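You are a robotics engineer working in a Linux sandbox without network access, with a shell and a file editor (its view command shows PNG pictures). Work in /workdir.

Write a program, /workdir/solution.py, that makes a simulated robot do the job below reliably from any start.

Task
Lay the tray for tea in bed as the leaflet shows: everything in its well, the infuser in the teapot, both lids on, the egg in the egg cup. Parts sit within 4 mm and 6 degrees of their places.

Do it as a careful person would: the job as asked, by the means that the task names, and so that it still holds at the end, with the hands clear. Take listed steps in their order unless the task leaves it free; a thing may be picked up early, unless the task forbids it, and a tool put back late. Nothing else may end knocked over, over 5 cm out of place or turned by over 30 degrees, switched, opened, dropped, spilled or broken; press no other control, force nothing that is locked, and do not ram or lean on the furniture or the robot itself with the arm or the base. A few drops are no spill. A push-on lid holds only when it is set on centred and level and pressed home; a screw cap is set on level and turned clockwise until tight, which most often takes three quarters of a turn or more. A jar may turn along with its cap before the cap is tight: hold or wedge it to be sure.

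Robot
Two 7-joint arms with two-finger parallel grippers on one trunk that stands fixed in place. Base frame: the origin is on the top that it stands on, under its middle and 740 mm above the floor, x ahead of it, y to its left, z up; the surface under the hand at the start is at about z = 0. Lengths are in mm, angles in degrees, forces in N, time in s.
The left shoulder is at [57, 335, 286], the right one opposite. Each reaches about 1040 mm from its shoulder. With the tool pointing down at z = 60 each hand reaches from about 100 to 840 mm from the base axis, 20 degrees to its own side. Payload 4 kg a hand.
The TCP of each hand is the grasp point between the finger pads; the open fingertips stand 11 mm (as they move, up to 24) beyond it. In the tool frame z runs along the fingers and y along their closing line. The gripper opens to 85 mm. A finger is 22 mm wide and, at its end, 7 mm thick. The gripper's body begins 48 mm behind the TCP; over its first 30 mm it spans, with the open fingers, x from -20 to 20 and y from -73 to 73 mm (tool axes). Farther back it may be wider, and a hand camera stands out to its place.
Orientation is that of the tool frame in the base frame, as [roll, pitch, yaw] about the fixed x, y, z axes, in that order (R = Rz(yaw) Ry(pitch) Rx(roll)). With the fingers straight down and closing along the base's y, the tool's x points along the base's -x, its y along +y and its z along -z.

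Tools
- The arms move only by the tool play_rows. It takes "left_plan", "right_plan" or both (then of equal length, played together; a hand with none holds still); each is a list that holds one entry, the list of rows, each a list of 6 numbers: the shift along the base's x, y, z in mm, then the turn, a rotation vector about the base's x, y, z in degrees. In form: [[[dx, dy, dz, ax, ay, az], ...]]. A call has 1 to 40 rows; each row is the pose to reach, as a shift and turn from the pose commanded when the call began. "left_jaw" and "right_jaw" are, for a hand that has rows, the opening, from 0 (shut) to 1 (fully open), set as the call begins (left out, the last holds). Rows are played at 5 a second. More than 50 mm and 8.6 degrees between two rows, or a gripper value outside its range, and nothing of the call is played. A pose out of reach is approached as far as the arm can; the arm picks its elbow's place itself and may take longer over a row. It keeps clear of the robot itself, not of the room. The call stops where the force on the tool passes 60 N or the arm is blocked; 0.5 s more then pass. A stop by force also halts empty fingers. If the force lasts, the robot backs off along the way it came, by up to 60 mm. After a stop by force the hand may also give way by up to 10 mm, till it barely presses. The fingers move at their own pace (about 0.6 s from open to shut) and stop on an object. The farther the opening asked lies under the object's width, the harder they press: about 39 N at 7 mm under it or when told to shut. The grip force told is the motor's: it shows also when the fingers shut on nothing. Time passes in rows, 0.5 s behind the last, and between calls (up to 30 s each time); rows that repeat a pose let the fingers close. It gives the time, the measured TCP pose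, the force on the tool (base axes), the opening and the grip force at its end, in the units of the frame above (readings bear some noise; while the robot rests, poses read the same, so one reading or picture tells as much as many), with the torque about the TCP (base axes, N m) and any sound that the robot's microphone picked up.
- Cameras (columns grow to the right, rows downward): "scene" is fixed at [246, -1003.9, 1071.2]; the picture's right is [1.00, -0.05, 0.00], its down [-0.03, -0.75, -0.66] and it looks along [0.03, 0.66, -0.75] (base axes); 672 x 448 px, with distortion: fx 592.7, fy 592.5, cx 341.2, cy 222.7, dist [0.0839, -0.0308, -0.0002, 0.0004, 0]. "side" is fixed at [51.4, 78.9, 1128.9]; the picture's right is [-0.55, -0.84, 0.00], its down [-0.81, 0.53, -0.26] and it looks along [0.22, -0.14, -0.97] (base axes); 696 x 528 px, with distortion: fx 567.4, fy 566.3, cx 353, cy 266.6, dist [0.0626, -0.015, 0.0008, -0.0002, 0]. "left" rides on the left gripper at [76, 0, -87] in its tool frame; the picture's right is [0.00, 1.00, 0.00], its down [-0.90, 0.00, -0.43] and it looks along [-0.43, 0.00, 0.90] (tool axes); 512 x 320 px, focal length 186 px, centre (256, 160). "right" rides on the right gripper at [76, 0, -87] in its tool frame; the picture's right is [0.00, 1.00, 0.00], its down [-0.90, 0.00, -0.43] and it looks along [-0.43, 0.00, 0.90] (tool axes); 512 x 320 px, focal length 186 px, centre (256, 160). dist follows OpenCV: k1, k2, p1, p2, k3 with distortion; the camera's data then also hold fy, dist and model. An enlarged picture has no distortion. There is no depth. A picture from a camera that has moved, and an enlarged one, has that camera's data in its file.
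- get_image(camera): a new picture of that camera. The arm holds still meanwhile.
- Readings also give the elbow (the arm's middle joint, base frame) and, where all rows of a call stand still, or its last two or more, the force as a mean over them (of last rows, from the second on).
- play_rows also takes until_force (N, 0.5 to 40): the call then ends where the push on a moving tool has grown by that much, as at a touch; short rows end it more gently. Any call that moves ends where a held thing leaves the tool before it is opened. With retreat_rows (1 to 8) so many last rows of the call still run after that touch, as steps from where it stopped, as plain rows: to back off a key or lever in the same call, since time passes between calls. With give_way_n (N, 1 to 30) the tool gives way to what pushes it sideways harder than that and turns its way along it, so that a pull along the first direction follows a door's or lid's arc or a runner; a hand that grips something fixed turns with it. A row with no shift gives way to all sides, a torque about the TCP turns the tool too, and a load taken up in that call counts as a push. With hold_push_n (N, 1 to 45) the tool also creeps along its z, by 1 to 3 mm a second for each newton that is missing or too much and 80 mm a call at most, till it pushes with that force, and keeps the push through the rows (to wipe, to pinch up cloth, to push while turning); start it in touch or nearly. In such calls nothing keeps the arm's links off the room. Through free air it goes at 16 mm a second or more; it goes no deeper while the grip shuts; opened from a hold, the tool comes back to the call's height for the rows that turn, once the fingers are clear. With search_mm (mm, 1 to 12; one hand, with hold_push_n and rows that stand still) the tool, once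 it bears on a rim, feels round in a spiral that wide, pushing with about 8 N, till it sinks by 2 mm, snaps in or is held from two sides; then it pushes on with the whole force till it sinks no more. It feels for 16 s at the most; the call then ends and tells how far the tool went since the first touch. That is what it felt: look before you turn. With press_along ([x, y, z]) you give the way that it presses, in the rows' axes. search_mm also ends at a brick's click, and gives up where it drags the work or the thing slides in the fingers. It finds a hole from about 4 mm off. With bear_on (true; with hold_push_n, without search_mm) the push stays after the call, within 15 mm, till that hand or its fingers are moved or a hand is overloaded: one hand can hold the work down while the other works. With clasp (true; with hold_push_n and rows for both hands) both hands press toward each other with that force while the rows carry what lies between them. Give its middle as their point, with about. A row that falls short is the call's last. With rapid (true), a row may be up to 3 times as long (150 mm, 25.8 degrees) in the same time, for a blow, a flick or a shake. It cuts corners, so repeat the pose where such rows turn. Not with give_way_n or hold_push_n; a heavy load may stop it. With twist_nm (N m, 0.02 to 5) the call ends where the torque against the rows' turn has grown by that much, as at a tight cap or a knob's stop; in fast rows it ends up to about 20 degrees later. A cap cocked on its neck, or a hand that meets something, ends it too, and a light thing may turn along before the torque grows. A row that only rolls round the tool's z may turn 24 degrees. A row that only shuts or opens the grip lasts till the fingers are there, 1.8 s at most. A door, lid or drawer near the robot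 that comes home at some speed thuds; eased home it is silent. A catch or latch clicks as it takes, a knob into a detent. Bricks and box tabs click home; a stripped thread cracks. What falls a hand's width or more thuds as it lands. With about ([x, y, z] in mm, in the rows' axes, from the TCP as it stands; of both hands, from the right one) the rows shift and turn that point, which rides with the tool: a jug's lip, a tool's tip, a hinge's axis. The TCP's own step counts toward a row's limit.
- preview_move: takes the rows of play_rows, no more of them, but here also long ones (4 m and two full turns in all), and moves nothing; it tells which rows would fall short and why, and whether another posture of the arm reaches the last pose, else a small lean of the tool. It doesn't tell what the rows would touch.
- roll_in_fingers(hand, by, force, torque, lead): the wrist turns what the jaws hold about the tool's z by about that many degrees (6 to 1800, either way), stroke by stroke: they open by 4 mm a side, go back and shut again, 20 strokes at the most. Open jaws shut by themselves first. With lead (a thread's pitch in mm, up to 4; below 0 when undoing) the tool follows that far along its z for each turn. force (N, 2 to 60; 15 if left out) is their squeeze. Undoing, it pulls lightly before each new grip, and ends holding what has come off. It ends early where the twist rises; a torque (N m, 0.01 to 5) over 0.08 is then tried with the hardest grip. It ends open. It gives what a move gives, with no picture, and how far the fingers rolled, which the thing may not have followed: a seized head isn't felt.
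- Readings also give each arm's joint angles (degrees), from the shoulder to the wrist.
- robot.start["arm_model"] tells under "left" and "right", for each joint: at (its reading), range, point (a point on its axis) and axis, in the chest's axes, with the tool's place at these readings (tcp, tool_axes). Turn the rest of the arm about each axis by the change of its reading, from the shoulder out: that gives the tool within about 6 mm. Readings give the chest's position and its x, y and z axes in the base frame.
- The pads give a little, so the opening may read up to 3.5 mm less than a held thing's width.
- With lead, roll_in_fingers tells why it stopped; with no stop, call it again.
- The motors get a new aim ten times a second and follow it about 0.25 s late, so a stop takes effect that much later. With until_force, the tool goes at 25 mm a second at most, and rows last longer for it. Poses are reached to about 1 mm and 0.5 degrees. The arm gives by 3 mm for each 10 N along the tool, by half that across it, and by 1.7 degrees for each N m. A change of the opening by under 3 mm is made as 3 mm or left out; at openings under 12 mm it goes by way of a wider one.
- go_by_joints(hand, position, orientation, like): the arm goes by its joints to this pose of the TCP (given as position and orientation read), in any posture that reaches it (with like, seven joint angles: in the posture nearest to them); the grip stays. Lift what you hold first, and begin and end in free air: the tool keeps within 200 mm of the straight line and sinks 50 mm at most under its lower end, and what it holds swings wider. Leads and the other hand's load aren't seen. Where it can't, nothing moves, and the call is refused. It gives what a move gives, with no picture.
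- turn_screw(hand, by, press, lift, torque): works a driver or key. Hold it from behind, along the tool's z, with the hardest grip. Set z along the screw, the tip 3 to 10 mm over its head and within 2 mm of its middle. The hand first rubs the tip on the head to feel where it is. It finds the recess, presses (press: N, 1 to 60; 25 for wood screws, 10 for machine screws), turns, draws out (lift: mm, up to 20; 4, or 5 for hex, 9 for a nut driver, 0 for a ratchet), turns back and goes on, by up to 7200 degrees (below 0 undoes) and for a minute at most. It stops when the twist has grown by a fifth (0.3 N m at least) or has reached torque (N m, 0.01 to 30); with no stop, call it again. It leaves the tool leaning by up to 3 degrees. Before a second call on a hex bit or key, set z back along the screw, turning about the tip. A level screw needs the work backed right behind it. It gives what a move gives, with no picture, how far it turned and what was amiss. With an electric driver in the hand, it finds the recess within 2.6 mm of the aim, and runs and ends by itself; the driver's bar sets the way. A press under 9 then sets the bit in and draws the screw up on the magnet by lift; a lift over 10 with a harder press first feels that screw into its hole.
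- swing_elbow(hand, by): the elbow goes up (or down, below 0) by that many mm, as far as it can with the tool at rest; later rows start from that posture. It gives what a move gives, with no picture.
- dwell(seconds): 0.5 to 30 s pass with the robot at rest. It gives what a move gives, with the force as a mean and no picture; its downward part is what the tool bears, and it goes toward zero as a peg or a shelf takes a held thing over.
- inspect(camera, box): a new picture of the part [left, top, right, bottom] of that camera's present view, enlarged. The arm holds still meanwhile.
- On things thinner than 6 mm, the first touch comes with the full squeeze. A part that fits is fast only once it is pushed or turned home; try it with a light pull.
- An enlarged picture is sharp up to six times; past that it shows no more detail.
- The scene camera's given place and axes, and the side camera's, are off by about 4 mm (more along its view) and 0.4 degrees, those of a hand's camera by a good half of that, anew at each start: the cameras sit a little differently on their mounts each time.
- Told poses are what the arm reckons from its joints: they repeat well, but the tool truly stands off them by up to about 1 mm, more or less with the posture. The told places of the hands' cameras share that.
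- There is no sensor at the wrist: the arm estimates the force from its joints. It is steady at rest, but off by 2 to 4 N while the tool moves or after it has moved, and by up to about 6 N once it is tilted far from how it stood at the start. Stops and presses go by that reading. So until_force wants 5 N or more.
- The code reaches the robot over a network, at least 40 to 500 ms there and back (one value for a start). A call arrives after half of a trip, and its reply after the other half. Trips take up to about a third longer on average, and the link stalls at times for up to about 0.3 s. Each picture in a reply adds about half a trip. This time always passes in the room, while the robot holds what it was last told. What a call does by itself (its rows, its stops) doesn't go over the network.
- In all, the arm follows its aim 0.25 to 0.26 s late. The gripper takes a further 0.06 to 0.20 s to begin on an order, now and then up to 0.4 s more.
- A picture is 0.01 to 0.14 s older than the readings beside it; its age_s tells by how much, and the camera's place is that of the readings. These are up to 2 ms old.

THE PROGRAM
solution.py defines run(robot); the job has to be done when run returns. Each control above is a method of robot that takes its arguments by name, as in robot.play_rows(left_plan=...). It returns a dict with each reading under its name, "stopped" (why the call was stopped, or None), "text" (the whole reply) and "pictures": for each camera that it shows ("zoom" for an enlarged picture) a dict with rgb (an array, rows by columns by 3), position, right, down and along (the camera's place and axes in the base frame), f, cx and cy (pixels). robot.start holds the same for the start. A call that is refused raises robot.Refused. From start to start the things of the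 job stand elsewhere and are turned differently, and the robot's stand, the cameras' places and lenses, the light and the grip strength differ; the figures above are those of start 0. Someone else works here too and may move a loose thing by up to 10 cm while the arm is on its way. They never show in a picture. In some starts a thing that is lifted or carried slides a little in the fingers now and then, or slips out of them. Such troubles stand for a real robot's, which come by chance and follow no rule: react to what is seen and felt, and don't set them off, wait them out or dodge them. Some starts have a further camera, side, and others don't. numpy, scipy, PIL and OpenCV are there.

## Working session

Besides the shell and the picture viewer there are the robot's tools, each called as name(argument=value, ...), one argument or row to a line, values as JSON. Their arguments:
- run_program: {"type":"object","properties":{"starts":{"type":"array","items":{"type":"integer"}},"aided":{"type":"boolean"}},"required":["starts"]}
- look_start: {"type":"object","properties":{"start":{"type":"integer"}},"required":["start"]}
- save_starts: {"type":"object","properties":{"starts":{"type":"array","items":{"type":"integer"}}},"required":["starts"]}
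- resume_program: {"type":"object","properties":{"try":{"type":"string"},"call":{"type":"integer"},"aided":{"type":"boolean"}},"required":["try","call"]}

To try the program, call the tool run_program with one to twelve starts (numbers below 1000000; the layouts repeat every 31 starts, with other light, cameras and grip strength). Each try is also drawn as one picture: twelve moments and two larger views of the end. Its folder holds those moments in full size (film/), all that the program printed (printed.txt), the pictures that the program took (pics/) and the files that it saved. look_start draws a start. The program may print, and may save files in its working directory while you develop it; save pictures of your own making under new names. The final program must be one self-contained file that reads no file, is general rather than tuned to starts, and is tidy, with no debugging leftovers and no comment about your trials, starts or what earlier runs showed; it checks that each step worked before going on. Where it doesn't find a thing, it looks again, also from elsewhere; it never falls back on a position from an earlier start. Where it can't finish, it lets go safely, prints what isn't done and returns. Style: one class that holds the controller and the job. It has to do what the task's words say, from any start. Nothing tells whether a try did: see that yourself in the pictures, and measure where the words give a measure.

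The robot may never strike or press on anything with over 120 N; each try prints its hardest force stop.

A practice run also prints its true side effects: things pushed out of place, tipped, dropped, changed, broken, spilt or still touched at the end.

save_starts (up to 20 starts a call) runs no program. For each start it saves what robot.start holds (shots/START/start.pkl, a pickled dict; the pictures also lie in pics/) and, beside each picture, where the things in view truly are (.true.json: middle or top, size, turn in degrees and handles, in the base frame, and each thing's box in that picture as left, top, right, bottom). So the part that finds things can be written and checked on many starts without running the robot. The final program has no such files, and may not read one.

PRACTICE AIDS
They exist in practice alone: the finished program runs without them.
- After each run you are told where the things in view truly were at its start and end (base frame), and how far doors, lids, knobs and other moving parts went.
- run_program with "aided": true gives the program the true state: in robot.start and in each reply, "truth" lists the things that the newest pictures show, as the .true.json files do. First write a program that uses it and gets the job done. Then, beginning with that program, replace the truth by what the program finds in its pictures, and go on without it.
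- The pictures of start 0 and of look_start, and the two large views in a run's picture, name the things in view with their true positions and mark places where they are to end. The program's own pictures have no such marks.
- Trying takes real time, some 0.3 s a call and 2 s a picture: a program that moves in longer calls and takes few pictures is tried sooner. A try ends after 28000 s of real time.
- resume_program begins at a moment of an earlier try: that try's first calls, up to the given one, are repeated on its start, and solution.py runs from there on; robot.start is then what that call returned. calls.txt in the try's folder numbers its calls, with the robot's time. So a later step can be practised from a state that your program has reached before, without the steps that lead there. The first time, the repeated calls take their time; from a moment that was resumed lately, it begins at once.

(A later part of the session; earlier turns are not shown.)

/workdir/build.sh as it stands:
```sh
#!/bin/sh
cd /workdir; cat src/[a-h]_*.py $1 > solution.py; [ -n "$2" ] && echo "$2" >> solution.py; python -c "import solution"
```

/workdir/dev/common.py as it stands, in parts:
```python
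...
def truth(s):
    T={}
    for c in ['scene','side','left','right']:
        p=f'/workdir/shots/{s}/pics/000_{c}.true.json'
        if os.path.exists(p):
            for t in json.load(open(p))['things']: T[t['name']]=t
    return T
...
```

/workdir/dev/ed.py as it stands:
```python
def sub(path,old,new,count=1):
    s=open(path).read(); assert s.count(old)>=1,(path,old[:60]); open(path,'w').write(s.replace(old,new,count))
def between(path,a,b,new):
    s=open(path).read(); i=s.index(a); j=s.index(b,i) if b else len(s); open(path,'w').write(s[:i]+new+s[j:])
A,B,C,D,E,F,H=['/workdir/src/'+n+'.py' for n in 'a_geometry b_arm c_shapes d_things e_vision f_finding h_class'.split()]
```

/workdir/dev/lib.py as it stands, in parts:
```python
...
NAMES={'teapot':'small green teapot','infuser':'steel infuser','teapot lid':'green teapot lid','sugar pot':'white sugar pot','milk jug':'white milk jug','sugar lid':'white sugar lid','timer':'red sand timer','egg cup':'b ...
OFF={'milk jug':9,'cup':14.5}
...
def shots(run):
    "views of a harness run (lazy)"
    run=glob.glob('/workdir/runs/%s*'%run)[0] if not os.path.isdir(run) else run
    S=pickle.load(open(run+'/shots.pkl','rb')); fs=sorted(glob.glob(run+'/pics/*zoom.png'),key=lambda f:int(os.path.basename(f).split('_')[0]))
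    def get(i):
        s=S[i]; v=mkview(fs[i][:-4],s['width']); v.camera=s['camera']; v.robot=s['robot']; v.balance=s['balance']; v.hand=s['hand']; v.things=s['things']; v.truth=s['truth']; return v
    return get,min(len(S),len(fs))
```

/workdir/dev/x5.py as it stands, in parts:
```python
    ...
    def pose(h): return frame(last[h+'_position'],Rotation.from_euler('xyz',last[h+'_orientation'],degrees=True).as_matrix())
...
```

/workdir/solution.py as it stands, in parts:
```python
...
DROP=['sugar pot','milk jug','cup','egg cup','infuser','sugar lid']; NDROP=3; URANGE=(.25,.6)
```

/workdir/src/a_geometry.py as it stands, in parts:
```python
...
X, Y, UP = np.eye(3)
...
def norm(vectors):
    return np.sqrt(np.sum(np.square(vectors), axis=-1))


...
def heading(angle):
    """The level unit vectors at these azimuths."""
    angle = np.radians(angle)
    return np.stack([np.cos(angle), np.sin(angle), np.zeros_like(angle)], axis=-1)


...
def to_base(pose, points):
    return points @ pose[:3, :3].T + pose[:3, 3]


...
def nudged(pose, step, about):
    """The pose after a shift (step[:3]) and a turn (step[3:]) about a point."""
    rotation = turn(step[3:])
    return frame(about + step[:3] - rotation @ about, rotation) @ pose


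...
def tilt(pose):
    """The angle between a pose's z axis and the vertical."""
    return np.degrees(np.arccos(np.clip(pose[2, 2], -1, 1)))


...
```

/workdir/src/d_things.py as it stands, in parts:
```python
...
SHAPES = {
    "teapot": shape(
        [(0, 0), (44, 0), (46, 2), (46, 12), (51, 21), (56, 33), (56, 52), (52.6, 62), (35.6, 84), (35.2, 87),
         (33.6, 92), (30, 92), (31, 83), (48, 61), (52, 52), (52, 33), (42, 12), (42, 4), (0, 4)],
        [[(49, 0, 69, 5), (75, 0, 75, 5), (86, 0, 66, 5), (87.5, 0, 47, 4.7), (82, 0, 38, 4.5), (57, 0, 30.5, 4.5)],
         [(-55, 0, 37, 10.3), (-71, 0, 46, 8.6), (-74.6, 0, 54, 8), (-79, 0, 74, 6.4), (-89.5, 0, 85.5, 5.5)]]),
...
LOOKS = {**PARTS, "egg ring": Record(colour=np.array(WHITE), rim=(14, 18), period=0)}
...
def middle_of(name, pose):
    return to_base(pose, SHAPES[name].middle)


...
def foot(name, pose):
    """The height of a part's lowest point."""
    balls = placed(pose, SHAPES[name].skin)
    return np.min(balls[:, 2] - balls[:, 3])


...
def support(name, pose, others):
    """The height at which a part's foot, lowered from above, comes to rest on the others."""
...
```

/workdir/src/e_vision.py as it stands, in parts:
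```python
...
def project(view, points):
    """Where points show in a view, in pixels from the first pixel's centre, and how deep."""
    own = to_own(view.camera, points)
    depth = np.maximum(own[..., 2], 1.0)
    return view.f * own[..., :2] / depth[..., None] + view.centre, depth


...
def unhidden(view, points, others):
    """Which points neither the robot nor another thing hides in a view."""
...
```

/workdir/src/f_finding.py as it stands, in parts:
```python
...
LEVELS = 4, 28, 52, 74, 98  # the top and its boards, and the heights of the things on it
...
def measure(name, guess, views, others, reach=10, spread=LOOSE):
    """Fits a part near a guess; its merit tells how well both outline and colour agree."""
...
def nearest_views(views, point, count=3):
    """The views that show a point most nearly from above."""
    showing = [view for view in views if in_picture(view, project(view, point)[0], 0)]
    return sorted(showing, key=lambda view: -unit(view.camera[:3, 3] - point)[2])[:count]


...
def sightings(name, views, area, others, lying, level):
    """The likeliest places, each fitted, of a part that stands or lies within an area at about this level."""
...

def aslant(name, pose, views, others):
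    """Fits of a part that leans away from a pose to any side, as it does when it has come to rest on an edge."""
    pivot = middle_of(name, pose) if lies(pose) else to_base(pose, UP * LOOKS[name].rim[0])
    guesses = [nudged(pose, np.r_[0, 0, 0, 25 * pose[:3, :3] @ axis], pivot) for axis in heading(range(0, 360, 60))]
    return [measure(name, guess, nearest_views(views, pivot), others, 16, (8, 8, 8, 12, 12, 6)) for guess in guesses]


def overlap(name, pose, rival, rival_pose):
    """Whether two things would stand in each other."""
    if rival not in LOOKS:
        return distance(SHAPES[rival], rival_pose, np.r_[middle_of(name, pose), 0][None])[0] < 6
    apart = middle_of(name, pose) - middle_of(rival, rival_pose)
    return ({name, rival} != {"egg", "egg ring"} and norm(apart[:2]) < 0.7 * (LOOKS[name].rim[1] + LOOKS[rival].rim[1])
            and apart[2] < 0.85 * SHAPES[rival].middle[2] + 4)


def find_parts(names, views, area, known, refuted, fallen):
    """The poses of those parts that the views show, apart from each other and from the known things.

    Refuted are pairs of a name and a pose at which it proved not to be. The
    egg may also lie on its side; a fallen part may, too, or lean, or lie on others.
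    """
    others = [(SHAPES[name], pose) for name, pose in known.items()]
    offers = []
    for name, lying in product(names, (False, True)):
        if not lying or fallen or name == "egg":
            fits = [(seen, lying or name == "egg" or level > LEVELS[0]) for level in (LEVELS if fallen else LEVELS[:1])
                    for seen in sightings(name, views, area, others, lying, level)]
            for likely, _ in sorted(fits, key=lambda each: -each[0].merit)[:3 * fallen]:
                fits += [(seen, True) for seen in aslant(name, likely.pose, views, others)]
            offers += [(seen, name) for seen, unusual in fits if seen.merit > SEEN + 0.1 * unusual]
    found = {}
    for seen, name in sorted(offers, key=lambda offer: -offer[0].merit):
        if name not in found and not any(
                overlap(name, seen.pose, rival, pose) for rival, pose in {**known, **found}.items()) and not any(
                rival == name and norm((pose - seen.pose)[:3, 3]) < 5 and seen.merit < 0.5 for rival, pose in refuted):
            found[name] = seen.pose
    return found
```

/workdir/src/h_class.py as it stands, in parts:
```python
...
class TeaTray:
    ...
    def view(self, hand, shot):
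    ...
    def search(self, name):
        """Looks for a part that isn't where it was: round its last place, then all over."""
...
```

run_program(
  starts=[2003,2005,2007,2008,2009],
  aided=true,
)

```text
start 2003: the program ran to its end; ended at 1082 s after 443 calls; force stops 0; side effects: none; picture: runs/037_start2003/film.png
truly, at the start (base frame, mm): bamboo bed tray middle [313.0, -15.0, 18.0], turned -90.0 degrees; small green teapot middle [389.0, -277.0, 54.0], turned 12.0 degrees; yellow cup middle [413.0, 279.0, 42.0], turned -11.0 degrees; white milk jug middle [621.0, -398.0, 34.0], turned 56.0 degrees; white sugar pot middle [356.0, -486.0, 25.0], turned 170.0 degrees; blue egg cup middle [320.0, 237.0, 31.0], turned 177.0 degrees; red sand timer middle [314.0, 310.0, 47.0], turned -98.0 degrees; steel infuser middle [489.0, -481.0, 28.0], turned -89.0 degrees; green teapot lid middle [242.0, -436.0, 24.0], turned -143.0 degrees; white sugar lid middle [292.0, 377.0, 24.0], turned -4.0 degrees; boiled egg middle [377.0, 424.0, 27.0], turned 54.0 degrees; tea tray leaflet middle [613.0, -32.0, 133.0], turned -92.0 degrees; white egg board middle [324.0, 297.0, 10.0], turned -93.0 degrees; white china board middle [347.0, -320.0, 4.0], turned 12.0 degrees; succulent middle [670.0, 515.0, 53.0], turned -160.0 degrees
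truly, at the end (base frame, mm): bamboo bed tray middle [313.0, -15.0, 18.0], turned -90.0 degrees; small green teapot middle [359.0, 48.0, 52.0], turned -90.0 degrees; yellow cup middle [487.0, -12.0, 33.0], turned 2.0 degrees; white milk jug middle [475.0, -128.0, 22.0], turned 3.0 degrees; white sugar pot middle [376.0, -150.0, 31.0], turned -89.0 degrees; blue egg cup middle [247.0, 15.0, 29.0], turned 132.0 degrees; red sand timer middle [247.0, 99.0, 45.0], turned -90.0 degrees; steel infuser middle [457.0, -489.0, 28.0], turned 79.0 degrees; green teapot lid middle [242.0, -435.0, 24.0], turned -143.0 degrees; white sugar lid middle [375.0, -151.0, 65.0], turned -94.0 degrees; boiled egg middle [247.0, 15.0, 53.0], turned -16.0 degrees; white egg board middle [324.0, 297.0, 10.0], turned -93.0 degrees; white china board middle [347.0, -320.0, 4.0], turned 12.0 degrees
['infuser', 'teapot lid', 'milk jug', 'cup']

start 2005: the program ran to its end; ended at 733 s after 455 calls; force stops 0; side effects: none; picture: runs/037_start2005/film.png
truly, at the start (base frame, mm): bamboo bed tray middle [313.0, -15.0, 18.0], turned -90.0 degrees; small green teapot middle [384.0, -361.0, 54.0], turned 4.0 degrees; yellow cup middle [390.0, 300.0, 42.0], turned 180.0 degrees; white milk jug middle [649.0, -286.0, 34.0], turned -39.0 degrees; white sugar pot middle [411.0, -475.0, 31.0], turned -138.0 degrees; blue egg cup middle [318.0, 230.0, 31.0], turned 180.0 degrees; red sand timer middle [288.0, 295.0, 47.0], turned 180.0 degrees; steel infuser middle [225.0, -302.0, 36.0], turned -48.0 degrees; green teapot lid middle [146.0, -151.0, 16.0], turned 1.0 degrees; white sugar lid middle [189.0, 472.0, 16.0], turned -83.0 degrees; boiled egg middle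 [127.0, 254.0, 27.0], turned -174.0 degrees; white egg board middle [318.0, 290.0, 10.0], turned -90.0 degrees; tea tray leaflet middle [586.0, 20.0, 133.0], turned -86.0 degrees; succulent middle [670.0, 515.0, 53.0], turned -160.0 degrees; white china board middle [384.0, -368.0, 4.0], turned 8.0 degrees
truly, at the end (base frame, mm): bamboo bed tray middle [313.0, -15.0, 18.0], turned -90.0 degrees; small green teapot middle [360.0, 46.0, 52.0], turned -88.0 degrees; yellow cup middle [275.0, -103.0, 40.0], turned -89.0 degrees; white milk jug middle [388.0, -84.0, 40.0], turned -89.0 degrees; white sugar pot middle [374.0, -150.0, 31.0], turned -90.0 degrees; blue egg cup middle [247.0, 15.0, 29.0], turned 137.0 degrees; red sand timer middle [248.0, 100.0, 45.0], turned 152.0 degrees; steel infuser middle [358.0, 47.0, 74.0], turned -19.0 degrees; green teapot lid middle [358.0, 47.0, 110.0], turned 31.0 degrees; white sugar lid middle [375.0, -150.0, 65.0], turned -157.0 degrees; boiled egg middle [246.0, 15.0, 53.0], turned -180.0 degrees; white egg board middle [318.0, 290.0, 10.0], turned -90.0 degrees; white china board middle [384.0, -368.0, 4.0], turned 8.0 degrees
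[]

start 2007: the program ran to its end; ended at 910 s after 495 calls; force stops 0; side effects: none; picture: runs/037_start2007/film.png
truly, at the start (base frame, mm): bamboo bed tray middle [313.0, -15.0, 18.0], turned -90.0 degrees; small green teapot middle [389.0, -277.0, 54.0], turned 12.0 degrees; yellow cup middle [390.0, 300.0, 42.0], turned 180.0 degrees; white milk jug middle [270.0, -429.0, 42.0], turned 39.0 degrees; white sugar pot middle [610.0, -282.0, 25.0], turned -169.0 degrees; blue egg cup middle [318.0, 230.0, 31.0], turned 180.0 degrees; red sand timer middle [288.0, 295.0, 47.0], turned 180.0 degrees; steel infuser middle [168.0, -297.0, 33.0], turned 71.0 degrees; green teapot lid middle [126.0, -198.0, 16.0], turned 175.0 degrees; white sugar lid middle [187.0, 278.0, 22.0], turned 67.0 degrees; boiled egg middle [300.0, 420.0, 19.0], turned 112.0 degrees; tea tray leaflet middle [595.0, -15.0, 133.0], turned -90.0 degrees; white egg board middle [318.0, 290.0, 10.0], turned -90.0 degrees; white china board middle [347.0, -320.0, 4.0], turned 12.0 degrees; succulent middle [670.0, 515.0, 53.0], turned -160.0 degrees
truly, at the end (base frame, mm): bamboo bed tray middle [313.0, -15.0, 18.0], turned -90.0 degrees; small green teapot middle [359.0, 47.0, 52.0], turned -90.0 degrees; yellow cup middle [275.0, -103.0, 40.0], turned -90.0 degrees; white milk jug middle [387.0, -83.0, 40.0], turned -90.0 degrees; white sugar pot middle [376.0, -149.0, 31.0], turned -90.0 degrees; blue egg cup middle [248.0, 15.0, 29.0], turned 135.0 degrees; red sand timer middle [248.0, 99.0, 45.0], turned 149.0 degrees; steel infuser middle [359.0, 46.0, 74.0], turned 113.0 degrees; green teapot lid middle [360.0, 46.0, 110.0], turned -155.0 degrees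; white sugar lid middle [376.0, -150.0, 65.0], turned 25.0 degrees; boiled egg middle [248.0, 14.0, 53.0], turned 106.0 degrees; white egg board middle [318.0, 290.0, 10.0], turned -90.0 degrees; white china board middle [347.0, -320.0, 4.0], turned 12.0 degrees
[]

start 2008: the program ran to its end; ended at 682 s after 353 calls; force stops 0; side effects: none; picture: runs/037_start2008/film.png
truly, at the start (base frame, mm): bamboo bed tray middle [316.0, -63.0, 18.0], turned -91.0 degrees; small green teapot middle [396.0, -341.0, 54.0], turned 14.0 degrees; yellow cup middle [390.0, 250.0, 42.0], turned 180.0 degrees; white milk jug middle [586.0, -312.0, 34.0], turned 26.0 degrees; white sugar pot middle [357.0, -448.0, 33.0], turned 14.0 degrees; blue egg cup middle [318.0, 180.0, 31.0], turned 180.0 degrees; red sand timer middle [288.0, 245.0, 47.0], turned 180.0 degrees; steel infuser middle [473.0, -530.0, 28.0], turned 27.0 degrees; green teapot lid middle [242.0, -499.0, 24.0], turned 26.0 degrees; white sugar lid middle [238.0, 185.0, 24.0], turned 180.0 degrees; boiled egg middle [263.0, 337.0, 35.0], turned -29.0 degrees; tea tray leaflet middle [583.0, -24.0, 133.0], turned -94.0 degrees; white china board middle [357.0, -386.0, 4.0], turned 14.0 degrees; white egg board middle [318.0, 240.0, 10.0], turned -90.0 degrees
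truly, at the end (base frame, mm): bamboo bed tray middle [316.0, -63.0, 18.0], turned -91.0 degrees; small green teapot middle [364.0, -1.0, 52.0], turned -91.0 degrees; yellow cup middle [277.0, -150.0, 40.0], turned -91.0 degrees; white milk jug middle [473.0, -208.0, 43.0], turned -143.0 degrees; white sugar pot middle [377.0, -199.0, 31.0], turned -90.0 degrees; blue egg cup middle [251.0, -31.0, 29.0], turned 150.0 degrees; red sand timer middle [253.0, 53.0, 45.0], turned 151.0 degrees; steel infuser middle [393.0, -575.0, 30.0], turned 76.0 degrees; green teapot lid middle [242.0, -499.0, 24.0], turned 26.0 degrees; white sugar lid middle [377.0, -198.0, 65.0], turned 134.0 degrees; boiled egg middle [251.0, -33.0, 53.0], turned -92.0 degrees; white egg board middle [318.0, 240.0, 10.0], turned -90.0 degrees; white china board middle [357.0, -386.0, 4.0], turned 14.0 degrees
['infuser', 'teapot lid', 'milk jug']

start 2009: the program ran to its end; ended at 686 s after 409 calls; force stops 0; side effects: none; picture: runs/037_start2009/film.png
truly, at the start (base frame, mm): bamboo bed tray middle [313.0, 35.0, 18.0], turned -90.0 degrees; small green teapot middle [392.0, -258.0, 54.0], turned 10.0 degrees; yellow cup middle [390.0, 350.0, 42.0], turned 180.0 degrees; white milk jug middle [619.0, -263.0, 34.0], turned -116.0 degrees; white sugar pot middle [227.0, -268.0, 33.0], turned 104.0 degrees; blue egg cup middle [318.0, 280.0, 31.0], turned 180.0 degrees; red sand timer middle [288.0, 345.0, 47.0], turned 180.0 degrees; steel infuser middle [215.0, -438.0, 33.0], turned -18.0 degrees; green teapot lid middle [332.0, -462.0, 16.0], turned -93.0 degrees; white sugar lid middle [238.0, 285.0, 24.0], turned 180.0 degrees; boiled egg middle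 [321.0, 500.0, 19.0], turned -1.0 degrees; tea tray leaflet middle [587.0, 37.0, 133.0], turned -91.0 degrees; white china board middle [349.0, -300.0, 4.0], turned 10.0 degrees; white egg board middle [318.0, 340.0, 10.0], turned -90.0 degrees; succulent middle [670.0, 565.0, 53.0], turned -160.0 degrees
truly, at the end (base frame, mm): bamboo bed tray middle [313.0, 35.0, 18.0], turned -90.0 degrees; small green teapot middle [359.0, 97.0, 52.0], turned -90.0 degrees; yellow cup middle [276.0, -53.0, 40.0], turned -90.0 degrees; white milk jug middle [387.0, -33.0, 40.0], turned -90.0 degrees; white sugar pot middle [376.0, -100.0, 31.0], turned -90.0 degrees; blue egg cup middle [247.0, 65.0, 29.0], turned 135.0 degrees; red sand timer middle [247.0, 151.0, 45.0], turned 149.0 degrees; steel infuser middle [358.0, 96.0, 74.0], turned 94.0 degrees; green teapot lid middle [359.0, 97.0, 110.0], turned -3.0 degrees; white sugar lid middle [376.0, -100.0, 65.0], turned 140.0 degrees; boiled egg middle [248.0, 64.0, 53.0], turned 87.0 degrees; white egg board middle [318.0, 340.0, 10.0], turned -90.0 degrees; white china board middle [349.0, -300.0, 4.0], turned 10.0 degrees
[]
```

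```bash
cd /workdir; for d in runs/037_*; do echo "== $d"; grep "DROPPED\|left the tool\|^lay(\|spot \[.*False\|CRASH\|Traceback" $d/log.txt | grep -v "^      !" | cut -c1-150 | uniq -c | head -14; grep "  spot" $d/log.txt | tail -n +2 | sed 's/lost.*\] \[/[/' | cut -c1-90 | uniq | head -6; done
```

```text
== runs/037_start2003
      1 lay('infuser',): DROPPED at [ 439. -282.   99.]
      1       spot ['infuser'] False lost {'infuser'} [] [([457.0, -489.0, 28.0], 180)]
      1 lay('infuser',): the infuser isn't where it was
      1       spot ['infuser'] False lost {'infuser'} [] [([457.0, -489.0, 28.0], 180)]
      1 lay('infuser',): the infuser isn't where it was
      2       spot ['infuser'] False lost {'infuser'} [] [([457.0, -489.0, 28.0], 180)]
      2 lay('infuser',): the infuser isn't where it was
      7 lay('infuser',): it can't be seen well enough
      1 lay('milk jug',): DROPPED at [ 481. -132.   56.]
      1 lay('milk jug',): the milk jug isn't where it was
      1 lay('milk jug',): no grasp takes it to its place
      1 lay('cup',): DROPPED at [367. -91.  85.]
      2 lay('cup',): the fingers didn't get round it
      1 lay('cup',): no grasp takes it to its place
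      spot ['infuser'] False [([457.0, -489.0, 28.0], 180)]
      spot ['infuser'] True [([457.0, -489.0, 28.0], 180)]
      spot ['infuser'] False [([457.0, -489.0, 28.0], 180)]
      spot ['infuser'] True [([457.0, -489.0, 28.0], 180)]
      spot ['infuser'] False [([457.0, -489.0, 28.0], 180)]
      spot ['infuser'] True [([457.0, -489.0, 28.0], 180)]
== runs/037_start2005
      1 lay('milk jug',): DROPPED at [ 498. -262.   55.]
      1 lay('egg cup',): DROPPED at [259.  47. 120.]
      1 lay('cup',): DROPPED at [248.  75. 120.]
      1 lay('timer',): the timer isn't where it was
      spot ['milk jug'] True [([570.0, -428.0, 24.0], 84)]
      spot ['egg cup'] True [([293.0, 136.0, 37.0], 0)]
      spot ['cup'] True [([282.0, 128.0, 58.0], 29)]
      spot ['timer'] True [([239.0, 86.0, 48.0], 24)]
== runs/037_start2007
      1 lay('sugar pot',): DROPPED at [ 468. -251.   55.]
      8 lay('sugar pot',): the sugar pot isn't where it was
      1       spot ['sugar pot'] False lost {'sugar pot'} [] [([518.0, -304.0, 30.0], 12)]
      2 lay('sugar pot',): the sugar pot isn't where it was
      1 lay('sugar lid',): DROPPED at [ 278. -150.   73.]
      1 lay('cup',): DROPPED at [288. 166. 120.]
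      spot ['sugar pot'] True [([518.0, -304.0, 30.0], 12)]
      spot ['sugar pot'] False [([518.0, -304.0, 30.0], 12)]
      spot ['sugar pot'] True [([518.0, -304.0, 30.0], 12)]
      spot ['sugar lid'] True [([243.0, -94.0, 22.0], 1)]
      spot ['cup'] True [([322.0, 238.0, 42.0], 0)]
== runs/037_start2008
      1 lay('infuser',): DROPPED at [ 436. -354.   97.]
      1 lay('infuser',): no grasp takes it to its place
      1 lay('sugar pot',): DROPPED at [ 367. -323.   55.]
      3 lay('sugar pot',): the sugar pot isn't where it was
      1 lay('milk jug',): DROPPED at [ 449. -159.   86.]
      1 lay('milk jug',): the milk jug isn't where it was
      1 lay('milk jug',): no grasp takes it to its place
      1 lay('infuser',): no grasp takes it to its place
      1 lay('milk jug',): no grasp takes it to its place
      spot ['infuser'] True [([393.0, -575.0, 30.0], 82)]
      spot ['sugar pot'] True [([372.0, -358.0, 33.0], 0)]
      spot ['sugar pot'] True [([308.0, -395.0, 33.0], 0)]
      spot ['milk jug'] True [([473.0, -208.0, 43.0], 37)]
== runs/037_start2009
      1 lay('sugar pot',): DROPPED at [ 305. -180.   55.]
      1 lay('sugar lid',): DROPPED at [216.  81.  66.]
      1 lay('sugar lid',): the sugar lid isn't where it was
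      1       spot ['sugar lid'] False lost {'sugar lid'} [] [([231.0, 148.0, 32.0], 13)]
      1 lay('egg cup',): DROPPED at [298. 219. 120.]
      spot ['sugar pot'] True [([277.0, -197.0, 30.0], 13)]
      spot ['sugar lid'] False [([231.0, 148.0, 32.0], 13)]
      spot ['sugar lid'] True [([231.0, 148.0, 32.0], 13)]
      spot ['egg cup'] True [([319.0, 299.0, 31.0], 0)]
```

```bash
cd /workdir && for s in 2007 2008; do echo == $s; sed -n "/sugar pot',): DROPPED/,/lay milk jug/p" runs/037_start$s/log.txt | grep "sugar pot" | grep -v "lay sugar\|search sugar" | cut -c5-165 | head -34; done
```

```text
== 2007
'sugar pot',): DROPPED at [ 468. -251.   55.]
  spot ['sugar pot'] True lost set() [] [([518.0, -304.0, 30.0], 12)]
8 #130 p54 study sugar pot
    p54 sugar pot ok s0.55 c0.66 n109 tilt 109.2 [528.7 -64.3  70.4] ERR [-12.9 239.6  32.1] yaw 14.6 ttilt 12 ?
    p55 sugar pot ok s0.38 c0.48 n210 tilt 109.2 [527.8 -73.6  73.2] ERR [-13.8 230.3  34.9] yaw 14.6 ttilt 12 ?
    p56 sugar pot UNSEEN s0.33 c0.47 n301 tilt 109.2 [527.8 -73.6  73.2] ERR [-13.8 230.3  34.9] yaw 14.6 ttilt 12 ?
'sugar pot',): the sugar pot isn't where it was
  spot ['sugar pot'] True lost set() [] [([518.0, -304.0, 30.0], 12)]
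6 #145 p60 study sugar pot
    p60 sugar pot UNSEEN s0.23 c0.52 n168 tilt 87.5 [553.3 110.1 134.2] ERR [ 10.3 414.1 105.3] yaw 99.0 ttilt 12 ?
'sugar pot',): the sugar pot isn't where it was
  spot ['sugar pot'] True lost set() [] [([518.0, -304.0, 30.0], 12)]
6 #154 p64 study sugar pot
    p64 sugar pot ok s0.60 c0.74 n162 tilt 108.3 [411.4 265.2  66.8] ERR [-82.9 569.2  28.9] yaw -48.5 ttilt 12 ?
    p65 sugar pot ok s0.42 c0.51 n282 tilt 108.3 [411.  264.2  65.5] ERR [-83.3 568.1  27.6] yaw -48.5 ttilt 12 ?
    p66 sugar pot ok s0.39 c0.44 n361 tilt 113.8 [415.5 262.6  65.4] ERR [-79.7 566.5  25.3] yaw -48.4 ttilt 12 ?
    p67 sugar pot UNSEEN s0.37 c0.44 n442 tilt 113.8 [415.5 262.6  65.4] ERR [-79.7 566.5  25.3] yaw -48.4 ttilt 12 ?
'sugar pot',): the sugar pot isn't where it was
  spot ['sugar pot'] True lost set() [] [([518.0, -304.0, 30.0], 12)]
2 #171 p71 study sugar pot
    p71 sugar pot UNSEEN s0.25 c0.34 n98 tilt 92.2 [229.3 339.3  29.9] ERR [-288.6  668.3   -1.1] yaw 131.7 ttilt 12 ?
'sugar pot',): the sugar pot isn't where it was
  spot ['sugar pot'] True lost set() [] [([518.0, -304.0, 30.0], 12)]
7 #181 p75 study sugar pot
    p75 sugar pot UNSEEN s0.23 c0.02 n210 tilt 63.0 [393.6 291.4  97.8] ERR [-124.4  573.1   79.2] yaw 132.6 ttilt 12 ?
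'sugar pot',): the sugar pot isn't where it was
  spot ['sugar pot'] True lost set() [] [([518.0, -304.0, 30.0], 12)]
4 #189 p79 study sugar pot
    p79 sugar pot UNSEEN s0.23 c0.49 n93 tilt 92.7 [237.4 339.8  37.1] ERR [-280.7  668.8    5.9] yaw 132.1 ttilt 12 ?
'sugar pot',): the sugar pot isn't where it was
  spot ['sugar pot'] True lost set() [] [([518.0, -304.0, 30.0], 12)]
5 #197 p83 study sugar pot
    p83 sugar pot UNSEEN s0.33 c0.14 n167 tilt 76.8 [372.1 253.2  84.8] ERR [-121.5  557.2   60.5] yaw 158.3 ttilt 12 ?
'sugar pot',): the sugar pot isn't where it was
== 2008
'sugar pot',): DROPPED at [ 367. -323.   55.]
  spot ['sugar pot'] True lost set() [] [([372.0, -358.0, 33.0], 0)]
0 #106 p40 study sugar pot
    p40 sugar pot UNSEEN s0.09 c0.48 n132 tilt 90.1 [ 472.5 -412.9   60. ] ERR [124.8 -48.9  27. ] yaw -51.5 ttilt 0 ?
'sugar pot',): the sugar pot isn't where it was
    p43 sugar pot ok s0.72 c0.85 n633 tilt 0.1 [ 372.1 -357.6    9.2] ERR [0.1 0.4 1.2] yaw 0.5 ttilt 0 
  spot ['sugar pot'] True lost set() [] [([372.0, -358.0, 33.0], 0)]
1 #116 p44 pick sugar pot right (15, 0, 0) yaw 0
    p45 sugar pot ok s0.77 c0.79 n214 tilt 0.3 [ 372.2 -357.2    9.2] ERR [0.3 0.9 1.2] yaw 0.5 ttilt 0 
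  ! #120 MOVED sugar pot [372.0, -358.0, 33.0] -> [308.0, -395.0, 33.0] tilt 0
    p46 sugar pot UNSEEN s0.03 c0.92 n209 tilt 0.3 [ 372.2 -357.2    9.2] ERR [64.3 37.9  1.2] yaw -0.5 ttilt 0 
'sugar pot',): the sugar pot isn't where it was
  spot ['sugar pot'] True lost set() [] [([308.0, -395.0, 33.0], 0)]
4 #128 p50 study sugar pot
    p50 sugar pot UNSEEN s0.07 c0.68 n202 tilt 79.7 [ 488.7 -393.8   53. ] ERR [186.8 -22.6  24.5] yaw 35.9 ttilt 0 ?
'sugar pot',): the sugar pot isn't where it was
    p53 sugar pot ok s0.73 c0.89 n211 tilt 0.4 [ 307.5 -393.7    7.4] ERR [-0.6  1.3 -0.6] yaw 24.0 ttilt 0 ?
  spot ['sugar pot'] True lost set() [] [([308.0, -395.0, 33.0], 0)]
0 #136 p54 study sugar pot
    p54 sugar pot ok s0.76 c0.86 n194 tilt 0.1 [ 308.8 -394.4    8.5] ERR [0.8 0.6 0.5] yaw -0.5 ttilt 0 
1 #139 p55 pick sugar pot right (15, -10, 0) yaw 0
    p56 sugar pot ok s0.74 c0.86 n210 tilt 0.3 [ 308.7 -393.8    8.7] ERR [0.8 1.2 0.7] yaw -0.5 ttilt 0 
    p57 sugar pot ok s0.69 c0.82 n203 tilt 0.2 [ 309.  -394.1    8.4] ERR [0.9 1.  0.4] yaw -0.5 ttilt 0 
    p58 sugar pot ok s0.69 c0.81 n195 tilt 0.1 [ 308.6 -393.7    8.5] ERR [0.6 1.3 0.5] yaw -0.5 ttilt 0 
    p60 sugar pot ok s0.69 c0.80 n178 tilt 0.1 off [-0.2 -0.4 49.3  0.1] ERR [-0.   0.3  0.4] yaw 0.3 ttilt 0 
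    p62 sugar pot ok s0.72 c0.73 n178 tilt 0.1 off [-0.2  0.6 13.7  0.1] ERR [0.8 0.3 0.8] yaw -0.7 ttilt 0 
    p63 sugar pot ok s0.71 c0.70 n153 tilt 0.3 off [ 0.7 -0.1  0.1  0.1] ERR [0.6 0.6 0.7] yaw -0.6 ttilt 0 
    p64 sugar pot ok s0.83 c0.69 n189 tilt 0.4 off [ 0.4  0.1 -0.3  0.1] ERR [0.3 0.7 0.3] yaw -0.6 ttilt 0 ?
2 #158 p65 study sugar pot
    p65 sugar pot ok s0.78 c0.84 n167 tilt 0.2 off [-0.2  0.2 -0.3  1.1] ERR [-0.4  0.9  0.4] yaw 0.4 ttilt 0 
```

```bash
cd /workdir && cat > dev/t_false.py <<'E'
exec(open('/workdir/dev/lib.py').read())
np.set_printoptions(precision=0)
for run,idx,name in (('037_start2007',(51,52,53),'sugar pot'),('037_start2008',(37,38,39),'sugar pot'),('037_start2008',(47,48,49),'sugar pot')):
    get,n=shots(run); V=[get(i) for i in idx]; th=V[-1].things; T=np.array(get(idx[-1]+1).truth[NAMES[name]]['centre'])
    oth=[(SHAPES[k],p) for k,p in th.items() if k!=name]; c=th[name][:2,3]; area=np.r_[c-190,c+190]
    print(run,'true',T,[ (project(v,T)[0],bool(unhidden(v,T[None]+UP*25,oth)[0])) for v in V],V[0].image.shape)
    for lying in (0,1):
        r=sorted([s for level in LEVELS for s in sightings(name,V,area,oth,lying,level)],key=lambda s:-s.merit)[:3]
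        for s0 in r:
            s=max(aslant(name,s0.pose,V,oth),key=lambda s:s.merit)
            f=lambda s:'%s tilt %3.0f m%.2f n%d gap %.0f'%(middle_of(name,s.pose),tilt(s.pose),s.merit,s.count,foot(name,s.pose)-support(name,s.pose,oth))
            print('  ',lying,f(s0),'->',f(s))
E
timeout 500 python dev/t_false.py
```

```text
037_start2007 true [ 518. -304.   30.] [(array([420., 130.]), True), (array([461., 124.]), True), (array([163.,  86.]), True)] (320, 512, 3)
   0 [ 517. -305.   31.] tilt  12 m0.70 n609 gap -2 -> [ 517. -305.   31.] tilt  12 m0.70 n611 gap -2
   0 [ 517. -305.   31.] tilt  12 m0.70 n609 gap -2 -> [ 517. -305.   31.] tilt  12 m0.70 n611 gap -2
   0 [506. -76.  28.] tilt  12 m0.31 n140 gap -57 -> [515. -79.  35.] tilt  32 m0.37 n114 gap -62
   1 [503. -64.  56.] tilt 113 m0.76 n139 gap -24 -> [503. -66.  55.] tilt 113 m0.78 n139 gap -26
   1 [ 462. -256.   31.] tilt  84 m0.39 n379 gap -3 -> [ 461. -249.   32.] tilt  84 m0.46 n451 gap -3
   1 [ 454. -220.   33.] tilt  84 m0.37 n386 gap -1 -> [ 454. -220.   35.] tilt  84 m0.37 n389 gap 1
037_start2008 true [ 372. -358.   33.] [(array([135., 112.]), True), (array([422., 141.]), True), (array([287., 241.]), True)] (320, 512, 3)
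   0 [ 372. -358.   34.] tilt   0 m0.68 n639 gap 5 -> [ 372. -358.   34.] tilt   0 m0.68 n639 gap 5
   0 [ 372. -358.   34.] tilt   0 m0.68 n639 gap 5 -> [ 372. -358.   34.] tilt   0 m0.68 n639 gap 5
   0 [ 372. -358.   34.] tilt   0 m0.68 n640 gap 5 -> [ 372. -358.   34.] tilt   0 m0.68 n639 gap 5
   1 [ 497. -407.   58.] tilt  90 m0.69 n164 gap 25 -> [ 497. -407.   60.] tilt  90 m0.69 n164 gap 27
   1 [ 498. -414.   34.] tilt  90 m0.69 n164 gap 1 -> [ 498. -413.   36.] tilt  90 m0.69 n165 gap 3
   1 [ 498. -414.   34.] tilt  90 m0.69 n164 gap 1 -> [ 498. -413.   36.] tilt  90 m0.69 n165 gap 3
037_start2008 true [ 308. -395.   33.] [(array([195., 156.]), True), (array([404., 210.]), True), (array([296., 290.]), True)] (320, 512, 3)
   0 [ 308. -394.   34.] tilt   0 m0.68 n603 gap 5 -> [ 308. -394.   34.] tilt   0 m0.68 n604 gap 5
   0 [ 308. -394.   34.] tilt   0 m0.68 n603 gap 5 -> [ 308. -394.   34.] tilt   0 m0.68 n604 gap 5
   0 [ 306. -398.   48.] tilt   2 m0.31 n546 gap 18 -> [ 308. -394.   34.] tilt   0 m0.68 n602 gap 5
   1 [ 496. -422.   33.] tilt  80 m0.58 n113 gap -3 -> [ 496. -422.   33.] tilt  80 m0.55 n219 gap -3
   1 [ 495. -417.   57.] tilt  80 m0.48 n87 gap 21 -> [ 495. -418.   57.] tilt  80 m0.70 n167 gap 21
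   1 [ 495. -418.   55.] tilt 100 m0.48 n87 gap 18 -> [ 495. -419.   53.] tilt 100 m0.60 n115 gap 16
```

```bash
cd /workdir && python - <<'E'
exec(open('/workdir/dev/ed.py').read())
between(F,'def aslant(','def overlap(','''def aslant(name, pose, views, others):
    """Fits of a part that leans to any side, as on an edge, with its rim where it is at an upright pose."""
    rim = to_base(pose, UP * LOOKS[name].rim[0])
    guesses = [nudged(pose, np.r_[0, 0, 0, 25 * axis], rim) for axis in heading(range(0, 360, 60))]
    return [measure(name, guess, nearest_views(views, rim), others, 16, (8, 8, 8, 12, 12, 6)) for guess in guesses]


def evidence(seen):
    """The merit of a fit, marked down where it rests on little outline, as in a single view."""
    return seen.merit * seen.count / (seen.count + 200)


''')
sub(F,'''            for likely, _ in sorted(fits, key=lambda each: -each[0].merit)[:3 * fallen]:
                fits += [(seen, True) for seen in aslant(name, likely.pose, views, others)]
''','''            if fallen and not lying:
                fits += [(seen, True) for likely, _ in sorted(fits, key=lambda each: -evidence(each[0]))[:3]
                         for seen in aslant(name, likely.pose, views, others)]
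''')
sub(F,"sorted(offers, key=lambda offer: -offer[0].merit):","sorted(offers, key=lambda offer: -(evidence(offer[0]) if fallen else offer[0].merit)):")
E
sed -n '/^def find_parts/,$p' src/f_finding.py; awk 'length>120' src/*.py
cat > dev/t_search.py <<'E'
exec(open('/workdir/dev/lib.py').read())
import re
np.set_printoptions(precision=0)
EV=evidence; cases=[]
for run in sorted(glob.glob('/workdir/runs/0[23]*'),reverse=True):
    if not os.path.exists(run+'/shots.pkl'): continue
    L=open(run+'/log.txt').read().split('\n'); done=set()
    for i,l in enumerate(L):
        m=re.search(r' p(\d+) search (.*)',l)
        if m and m[2] not in done and any(('DROPPED' in x or 'left the tool' in x) for x in L[max(0,i-7):i]): cases.append((run,int(m[1]),m[2])); done.add(m[2])
k=int(sys.argv[1])
for run,p,name in cases[:56][k::2]:
    get,n=shots(run)
    if p+3>=n: continue
    V=[get(i) for i in range(p,p+3)]; th=V[-1].things; t=get(p+3).truth[NAMES[name]]; T=np.array(t['centre'])
    known={a:b for a,b in th.items() if a!=name}; c=th[name][:2,3]; area=np.r_[c-190,c+190]; store={}
    s0,a0=sightings,aslant
    def memo(f):
        def g(nm,*a):
            key=(f.__name__,)+((a[3],a[4]) if f is s0 else (a[0].tobytes(),))
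            if key not in store: store[key]=f(nm,*a)
            return store[key]
        return g
    sightings=memo(s0); out=[]
    for new in (0,1):
        evidence=EV if new else (lambda s:s.merit); aslant=memo(a0) if new else (lambda *a:[])
        f=find_parts([name],V,area,known,[],True)
        out.append('none' if not f else 'err %3.0f tilt %3.0f'%(norm(to_base(f[name],np.array([0,OFF.get(name,0),t['size'][2]/2]))-T),tilt(f[name])))
    sightings,aslant=s0,a0
    print('%-14s %-10s ttilt %3d far %3.0f | old %-17s | new %s'%(os.path.basename(run),name,t.get('tilt',0),np.abs(T[:2]-c).max(),*out),flush=True)
E
(OMP_NUM_THREADS=1 timeout 560 python dev/t_search.py 0 > dev/s0.txt 2>&1 &  OMP_NUM_THREADS=1 timeout 560 python dev/t_search.py 1 > dev/s1.txt 2>&1; wait); cat dev/s0.txt dev/s1.txt
```

```text
def find_parts(names, views, area, known, refuted, fallen):
    """The poses of those parts that the views show, apart from each other and from the known things.

    Refuted are pairs of a name and a pose at which it proved not to be. The
    egg may also lie on its side; a fallen part may, too, or lean, or lie on others.
    """
    others = [(SHAPES[name], pose) for name, pose in known.items()]
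    offers = []
    for name, lying in product(names, (False, True)):
        if not lying or fallen or name == "egg":
            fits = [(seen, lying or name == "egg" or level > LEVELS[0]) for level in (LEVELS if fallen else LEVELS[:1])
                    for seen in sightings(name, views, area, others, lying, level)]
            if fallen and not lying:
                fits += [(seen, True) for likely, _ in sorted(fits, key=lambda each: -evidence(each[0]))[:3]
                         for seen in aslant(name, likely.pose, views, others)]
            offers += [(seen, name) for seen, unusual in fits if seen.merit > SEEN + 0.1 * unusual]
    found = {}
    for seen, name in sorted(offers, key=lambda offer: -(evidence(offer[0]) if fallen else offer[0].merit)):
        if name not in found and not any(
                overlap(name, seen.pose, rival, pose) for rival, pose in {**known, **found}.items()) and not any(
                rival == name and norm((pose - seen.pose)[:3, 3]) < 5 and seen.merit < 0.5 for rival, pose in refuted):
            found[name] = seen.pose
    return found


037_start2009  sugar pot  ttilt  13 far  28 | old err   1 tilt  13  | new err   1 tilt  13
037_start2009  egg cup    ttilt   0 far  80 | old err   2 tilt   1  | new err   2 tilt   1
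037_start2008  sugar pot  ttilt   0 far  35 | old err 137 tilt  90  | new err   1 tilt   0
037_start2007  sugar pot  ttilt  12 far  53 | old err 242 tilt 113  | new err   2 tilt  12
037_start2007  cup        ttilt   0 far  72 | old err  24 tilt   0  | new err  23 tilt   1
037_start2005  egg cup    ttilt   0 far  90 | old err   1 tilt   0  | new err   1 tilt   1
037_start2003  infuser    ttilt 180 far 207 | old none              | new none
037_start2003  cup        ttilt  79 far 115 | old err  13 tilt  80  | new err  13 tilt  80
036_start2009  teapot     ttilt  31 far   3 | old none              | new err   1 tilt  30
036_start2006  teapot     ttilt   0 far  45 | old err   2 tilt   1  | new err   2 tilt   1
036_start2003  teapot     ttilt   0 far  31 | old err   2 tilt   0  | new err   2 tilt   0
036_start2001  teapot     ttilt   0 far  53 | old err   1 tilt   1  | new err   1 tilt   1
033_start1029  sugar lid  ttilt  15 far  63 | old err   2 tilt  14  | new err   2 tilt  14
031_start1009  timer      ttilt  90 far  72 | old err   1 tilt  89  | new err   1 tilt  89
028_start26    teapot     ttilt   0 far  63 | old err   1 tilt   0  | new err   1 tilt   0
028_start26    sugar pot  ttilt  90 far 143 | old err 193 tilt  89  | new err 193 tilt  89
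028_start26    cup        ttilt  59 far 101 | old none              | new none
028_start24    teapot lid ttilt   0 far  87 | old err   1 tilt   1  | new err   1 tilt   1
028_start24    sugar lid  ttilt   0 far  33 | old err   1 tilt   2  | new err   1 tilt   2
028_start22    infuser    ttilt  82 far  75 | old err   2 tilt  83  | new err   2 tilt  83
028_start22    milk jug   ttilt  91 far 148 | old err  19 tilt  90  | new err  19 tilt  90
028_start22    egg cup    ttilt   0 far  11 | old err   1 tilt   1  | new err   1 tilt   1
028_start19    teapot lid ttilt   0 far   2 | old err   1 tilt   2  | new err   1 tilt   1
028_start19    timer      ttilt   0 far  55 | old err   1 tilt   0  | new err   1 tilt   0
028_start19    egg        ttilt  98 far  75 | old err   1 tilt 105  | new err   5 tilt  50
027_start15    sugar lid  ttilt   0 far  18 | old err   1 tilt   1  | new err   1 tilt   0
024_start20    milk jug   ttilt  90 far  51 | old err  11 tilt  88  | new err  11 tilt  88
024_start13    egg        ttilt  76 far   8 | old err   4 tilt  94  | new err   2 tilt  55
037_start2009  sugar lid  ttilt  13 far  67 | old err   1 tilt  12  | new err   1 tilt  13
037_start2008  infuser    ttilt  82 far 222 | old err 385 tilt  69  | new err 385 tilt  69
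037_start2008  milk jug   ttilt  37 far  49 | old err 198 tilt 119  | new err 179 tilt 119
037_start2007  sugar lid  ttilt   1 far  56 | old err   1 tilt   1  | new err   1 tilt   1
037_start2005  milk jug   ttilt  84 far 166 | old err  17 tilt  81  | new err  17 tilt  81
037_start2005  cup        ttilt  29 far  53 | old none              | new err  27 tilt  30
037_start2003  milk jug   ttilt  90 far   7 | old err   9 tilt  90  | new err   9 tilt  90
036_start2010  teapot     ttilt  21 far  14 | old err  20 tilt  15  | new err   1 tilt  21
036_start2008  teapot     ttilt   0 far  51 | old err   1 tilt   0  | new err   1 tilt   0
036_start2005  teapot     ttilt  18 far  25 | old err  14 tilt   2  | new err   1 tilt  18
036_start2002  teapot     ttilt  12 far 100 | old err   1 tilt  12  | new err   3 tilt  13
033_start1030  egg        ttilt   0 far  36 | old err   0 tilt   2  | new err   0 tilt   3
033_start1029  timer      ttilt  90 far  47 | old err   1 tilt  90  | new err   1 tilt  90
029_start27    milk jug   ttilt   0 far  37 | old err  16 tilt   0  | new err  16 tilt   0
028_start26    infuser    ttilt  82 far  67 | old none              | new none
028_start26    timer      ttilt   0 far   1 | old err   2 tilt   1  | new err   2 tilt   1
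028_start24    infuser    ttilt   0 far   2 | old none              | new none
028_start24    milk jug   ttilt  90 far  83 | old err  18 tilt  89  | new err  18 tilt  89
028_start24    egg cup    ttilt   0 far   1 | old err   2 tilt   1  | new err   2 tilt   1
028_start22    teapot lid ttilt  12 far 129 | old err   3 tilt  12  | new err   2 tilt  12
028_start22    sugar lid  ttilt   0 far   1 | old err   2 tilt   1  | new err   2 tilt   1
028_start22    egg        ttilt  98 far  63 | old none              | new none
028_start19    sugar lid  ttilt   0 far   0 | old err   1 tilt   1  | new err   1 tilt   1
028_start19    egg cup    ttilt   0 far  16 | old err   0 tilt   1  | new err   1 tilt   1
028_start19    cup        ttilt  46 far  92 | old none              | new none
027_start10    egg        ttilt   0 far   3 | old err   2 tilt   2  | new err   2 tilt   2
024_start13    sugar lid  ttilt   0 far   1 | old err   1 tilt   0  | new err   1 tilt   1
023_start8     egg        ttilt   0 far   2 | old err   1 tilt   5  | new err   1 tilt   4
```

```bash
cd /workdir && python - <<'E'
exec(open('/workdir/dev/ed.py').read())
sub(F,"            if fallen and not lying:\n","            if fallen and not lying and name != \"egg\":\n")
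sub(F,"    guesses = [nudged(pose, np.r_[0, 0, 0, 25 * axis], rim) for axis in heading(range(0, 360, 60))]\n",
"    guesses = [nudged(pose, np.r_[0, 0, 0, slope * axis], rim)\n               for slope, spacing in ((25, 60), (48, 30)) for axis in heading(range(0, 360, spacing))]\n")
E
sed -e 's/for run,p,name in cases\[:56\]\[k::2\]:/for run,p,name in [c for c in cases[:56] if c[2] in ("cup","milk jug","teapot","sugar pot","infuser")][k::2]:/' dev/t_search.py > dev/t_search2.py
(OMP_NUM_THREADS=1 timeout 560 python dev/t_search2.py 0 > dev/s0.txt 2>&1 &  OMP_NUM_THREADS=1 timeout 560 python dev/t_search2.py 1 > dev/s1.txt 2>&1; wait); cat dev/s0.txt dev/s1.txt | sort -k2,3
```

```text
028_start19    cup        ttilt  46 far  92 | old none              | new none
028_start26    cup        ttilt  59 far 101 | old none              | new none
028_start22    infuser    ttilt  82 far  75 | old err   2 tilt  83  | new err   2 tilt  83
028_start24    infuser    ttilt   0 far   2 | old none              | new none
028_start26    infuser    ttilt  82 far  67 | old none              | new none
024_start20    milk jug   ttilt  90 far  51 | old err  11 tilt  88  | new err  11 tilt  88
028_start22    milk jug   ttilt  91 far 148 | old err  19 tilt  90  | new err  19 tilt  90
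028_start24    milk jug   ttilt  90 far  83 | old err  18 tilt  89  | new err  18 tilt  89
029_start27    milk jug   ttilt   0 far  37 | old err  16 tilt   0  | new err  16 tilt   0
028_start26    sugar pot  ttilt  90 far 143 | old err 193 tilt  89  | new err   4 tilt  90
028_start26    teapot     ttilt   0 far  63 | old err   1 tilt   0  | new err   1 tilt   0
037_start2003  cup        ttilt  79 far 115 | old err  13 tilt  80  | new err  13 tilt  80
037_start2005  cup        ttilt  29 far  53 | old none              | new err  27 tilt  30
037_start2007  cup        ttilt   0 far  72 | old err  24 tilt   0  | new err  23 tilt   1
037_start2003  infuser    ttilt 180 far 207 | old none              | new none
037_start2008  infuser    ttilt  82 far 222 | old err 385 tilt  69  | new err 385 tilt  69
037_start2003  milk jug   ttilt  90 far   7 | old err   9 tilt  90  | new err   9 tilt  90
037_start2005  milk jug   ttilt  84 far 166 | old err  17 tilt  81  | new err  17 tilt  81
037_start2008  milk jug   ttilt  37 far  49 | old err 198 tilt 119  | new err 179 tilt 119
037_start2007  sugar pot  ttilt  12 far  53 | old err 242 tilt 113  | new err   2 tilt  12
037_start2008  sugar pot  ttilt   0 far  35 | old err 137 tilt  90  | new err   1 tilt   0
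037_start2009  sugar pot  ttilt  13 far  28 | old err   1 tilt  13  | new err   1 tilt  13
036_start2001  teapot     ttilt   0 far  53 | old err   1 tilt   1  | new err   1 tilt   1
036_start2002  teapot     ttilt  12 far 100 | old err   1 tilt  12  | new err   3 tilt  13
036_start2003  teapot     ttilt   0 far  31 | old err   2 tilt   0  | new err   2 tilt   0
036_start2005  teapot     ttilt  18 far  25 | old err  14 tilt   2  | new err   1 tilt  18
036_start2006  teapot     ttilt   0 far  45 | old err   2 tilt   1  | new err   2 tilt   1
036_start2008  teapot     ttilt   0 far  51 | old err   1 tilt   0  | new err   1 tilt   0
036_start2009  teapot     ttilt  31 far   3 | old none              | new err   1 tilt  30
036_start2010  teapot     ttilt  21 far  14 | old err  20 tilt  15  | new err   1 tilt  21
```

```bash
cd /workdir && ./build.sh && cp solution.py dev/final_v3.py && tail -4 solution.py && awk 'length>120' solution.py && grep -c "truth\|harness\|open(\|imwrite\|pickle\|DROP" solution.py; diff dev/final_v2.py solution.py; python -m pyflakes solution.py 2>&1 | head -3
```

```text
def run(robot):
    TeaTray(robot).work()
0
477c477
<     "teapot": tea_part(*well("teapot"), (83, 7.4, 15, 22), ((-.49, .29, -.9), (.10, .15, .7)), (92, 32), 360,
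---
>     "teapot": tea_part(*well("teapot"), (83, 7.4, 15, 22), ((-.44, .30, -.6), (.11, .15, .8)), (92, 32), 360,
984a985,997
> def aslant(name, pose, views, others):
>     """Fits of a part that leans to any side, as on an edge, with its rim where it is at an upright pose."""
>     rim = to_base(pose, UP * LOOKS[name].rim[0])
>     guesses = [nudged(pose, np.r_[0, 0, 0, slope * axis], rim)
>                for slope, spacing in ((25, 60), (48, 30)) for axis in heading(range(0, 360, spacing))]
>     return [measure(name, guess, nearest_views(views, rim), others, 16, (8, 8, 8, 12, 12, 6)) for guess in guesses]
> 
> 
> def evidence(seen):
>     """The merit of a fit, marked down where it rests on little outline, as in a single view."""
>     return seen.merit * seen.count / (seen.count + 200)
> 
> 
998c1011
<     egg may also lie on its side; a fallen part may, too, and on top of others.
---
>     egg may also lie on its side; a fallen part may, too, or lean, or lie on others.
1001,1003c1014,1022
<     offers = [(seen, name) for name, lying, level in product(names, (False, True), LEVELS if fallen else LEVELS[:1])
<               if not lying or fallen or name == "egg" for seen in sightings(name, views, area, others, lying, level)
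<               if seen.merit > SEEN + 0.1 * (lying or name == "egg" or level > LEVELS[0])]
---
>     offers = []
>     for name, lying in product(names, (False, True)):
>         if not lying or fallen or name == "egg":
>             fits = [(seen, lying or name == "egg" or level > LEVELS[0]) for level in (LEVELS if fallen else LEVELS[:1])
>                     for seen in sightings(name, views, area, others, lying, level)]
>             if fallen and not lying and name != "egg":
>                 fits += [(seen, True) for likely, _ in sorted(fits, key=lambda each: -evidence(each[0]))[:3]
>                          for seen in aslant(name, likely.pose, views, others)]
>             offers += [(seen, name) for seen, unusual in fits if seen.merit > SEEN + 0.1 * unusual]
1005c1024
<     for seen, name in sorted(offers, key=lambda offer: -offer[0].merit):
---
>     for seen, name in sorted(offers, key=lambda offer: -(evidence(offer[0]) if fallen else offer[0].merit)):
1893c1912,1915
<         """One round: lays every part that wants it, giving a part up after too many steps."""
---
>         """One round: lays every part that wants it, giving a part up after too many steps.
> 
>         It ends where a lost part isn't found again, since that may lie in the way of the rest.
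>         """
1895c1917
<         while names := self.wanting():
---
>         while (names := self.wanting()) and not self.lost & self.given_up:
python3.13: No module named pyflakes
```

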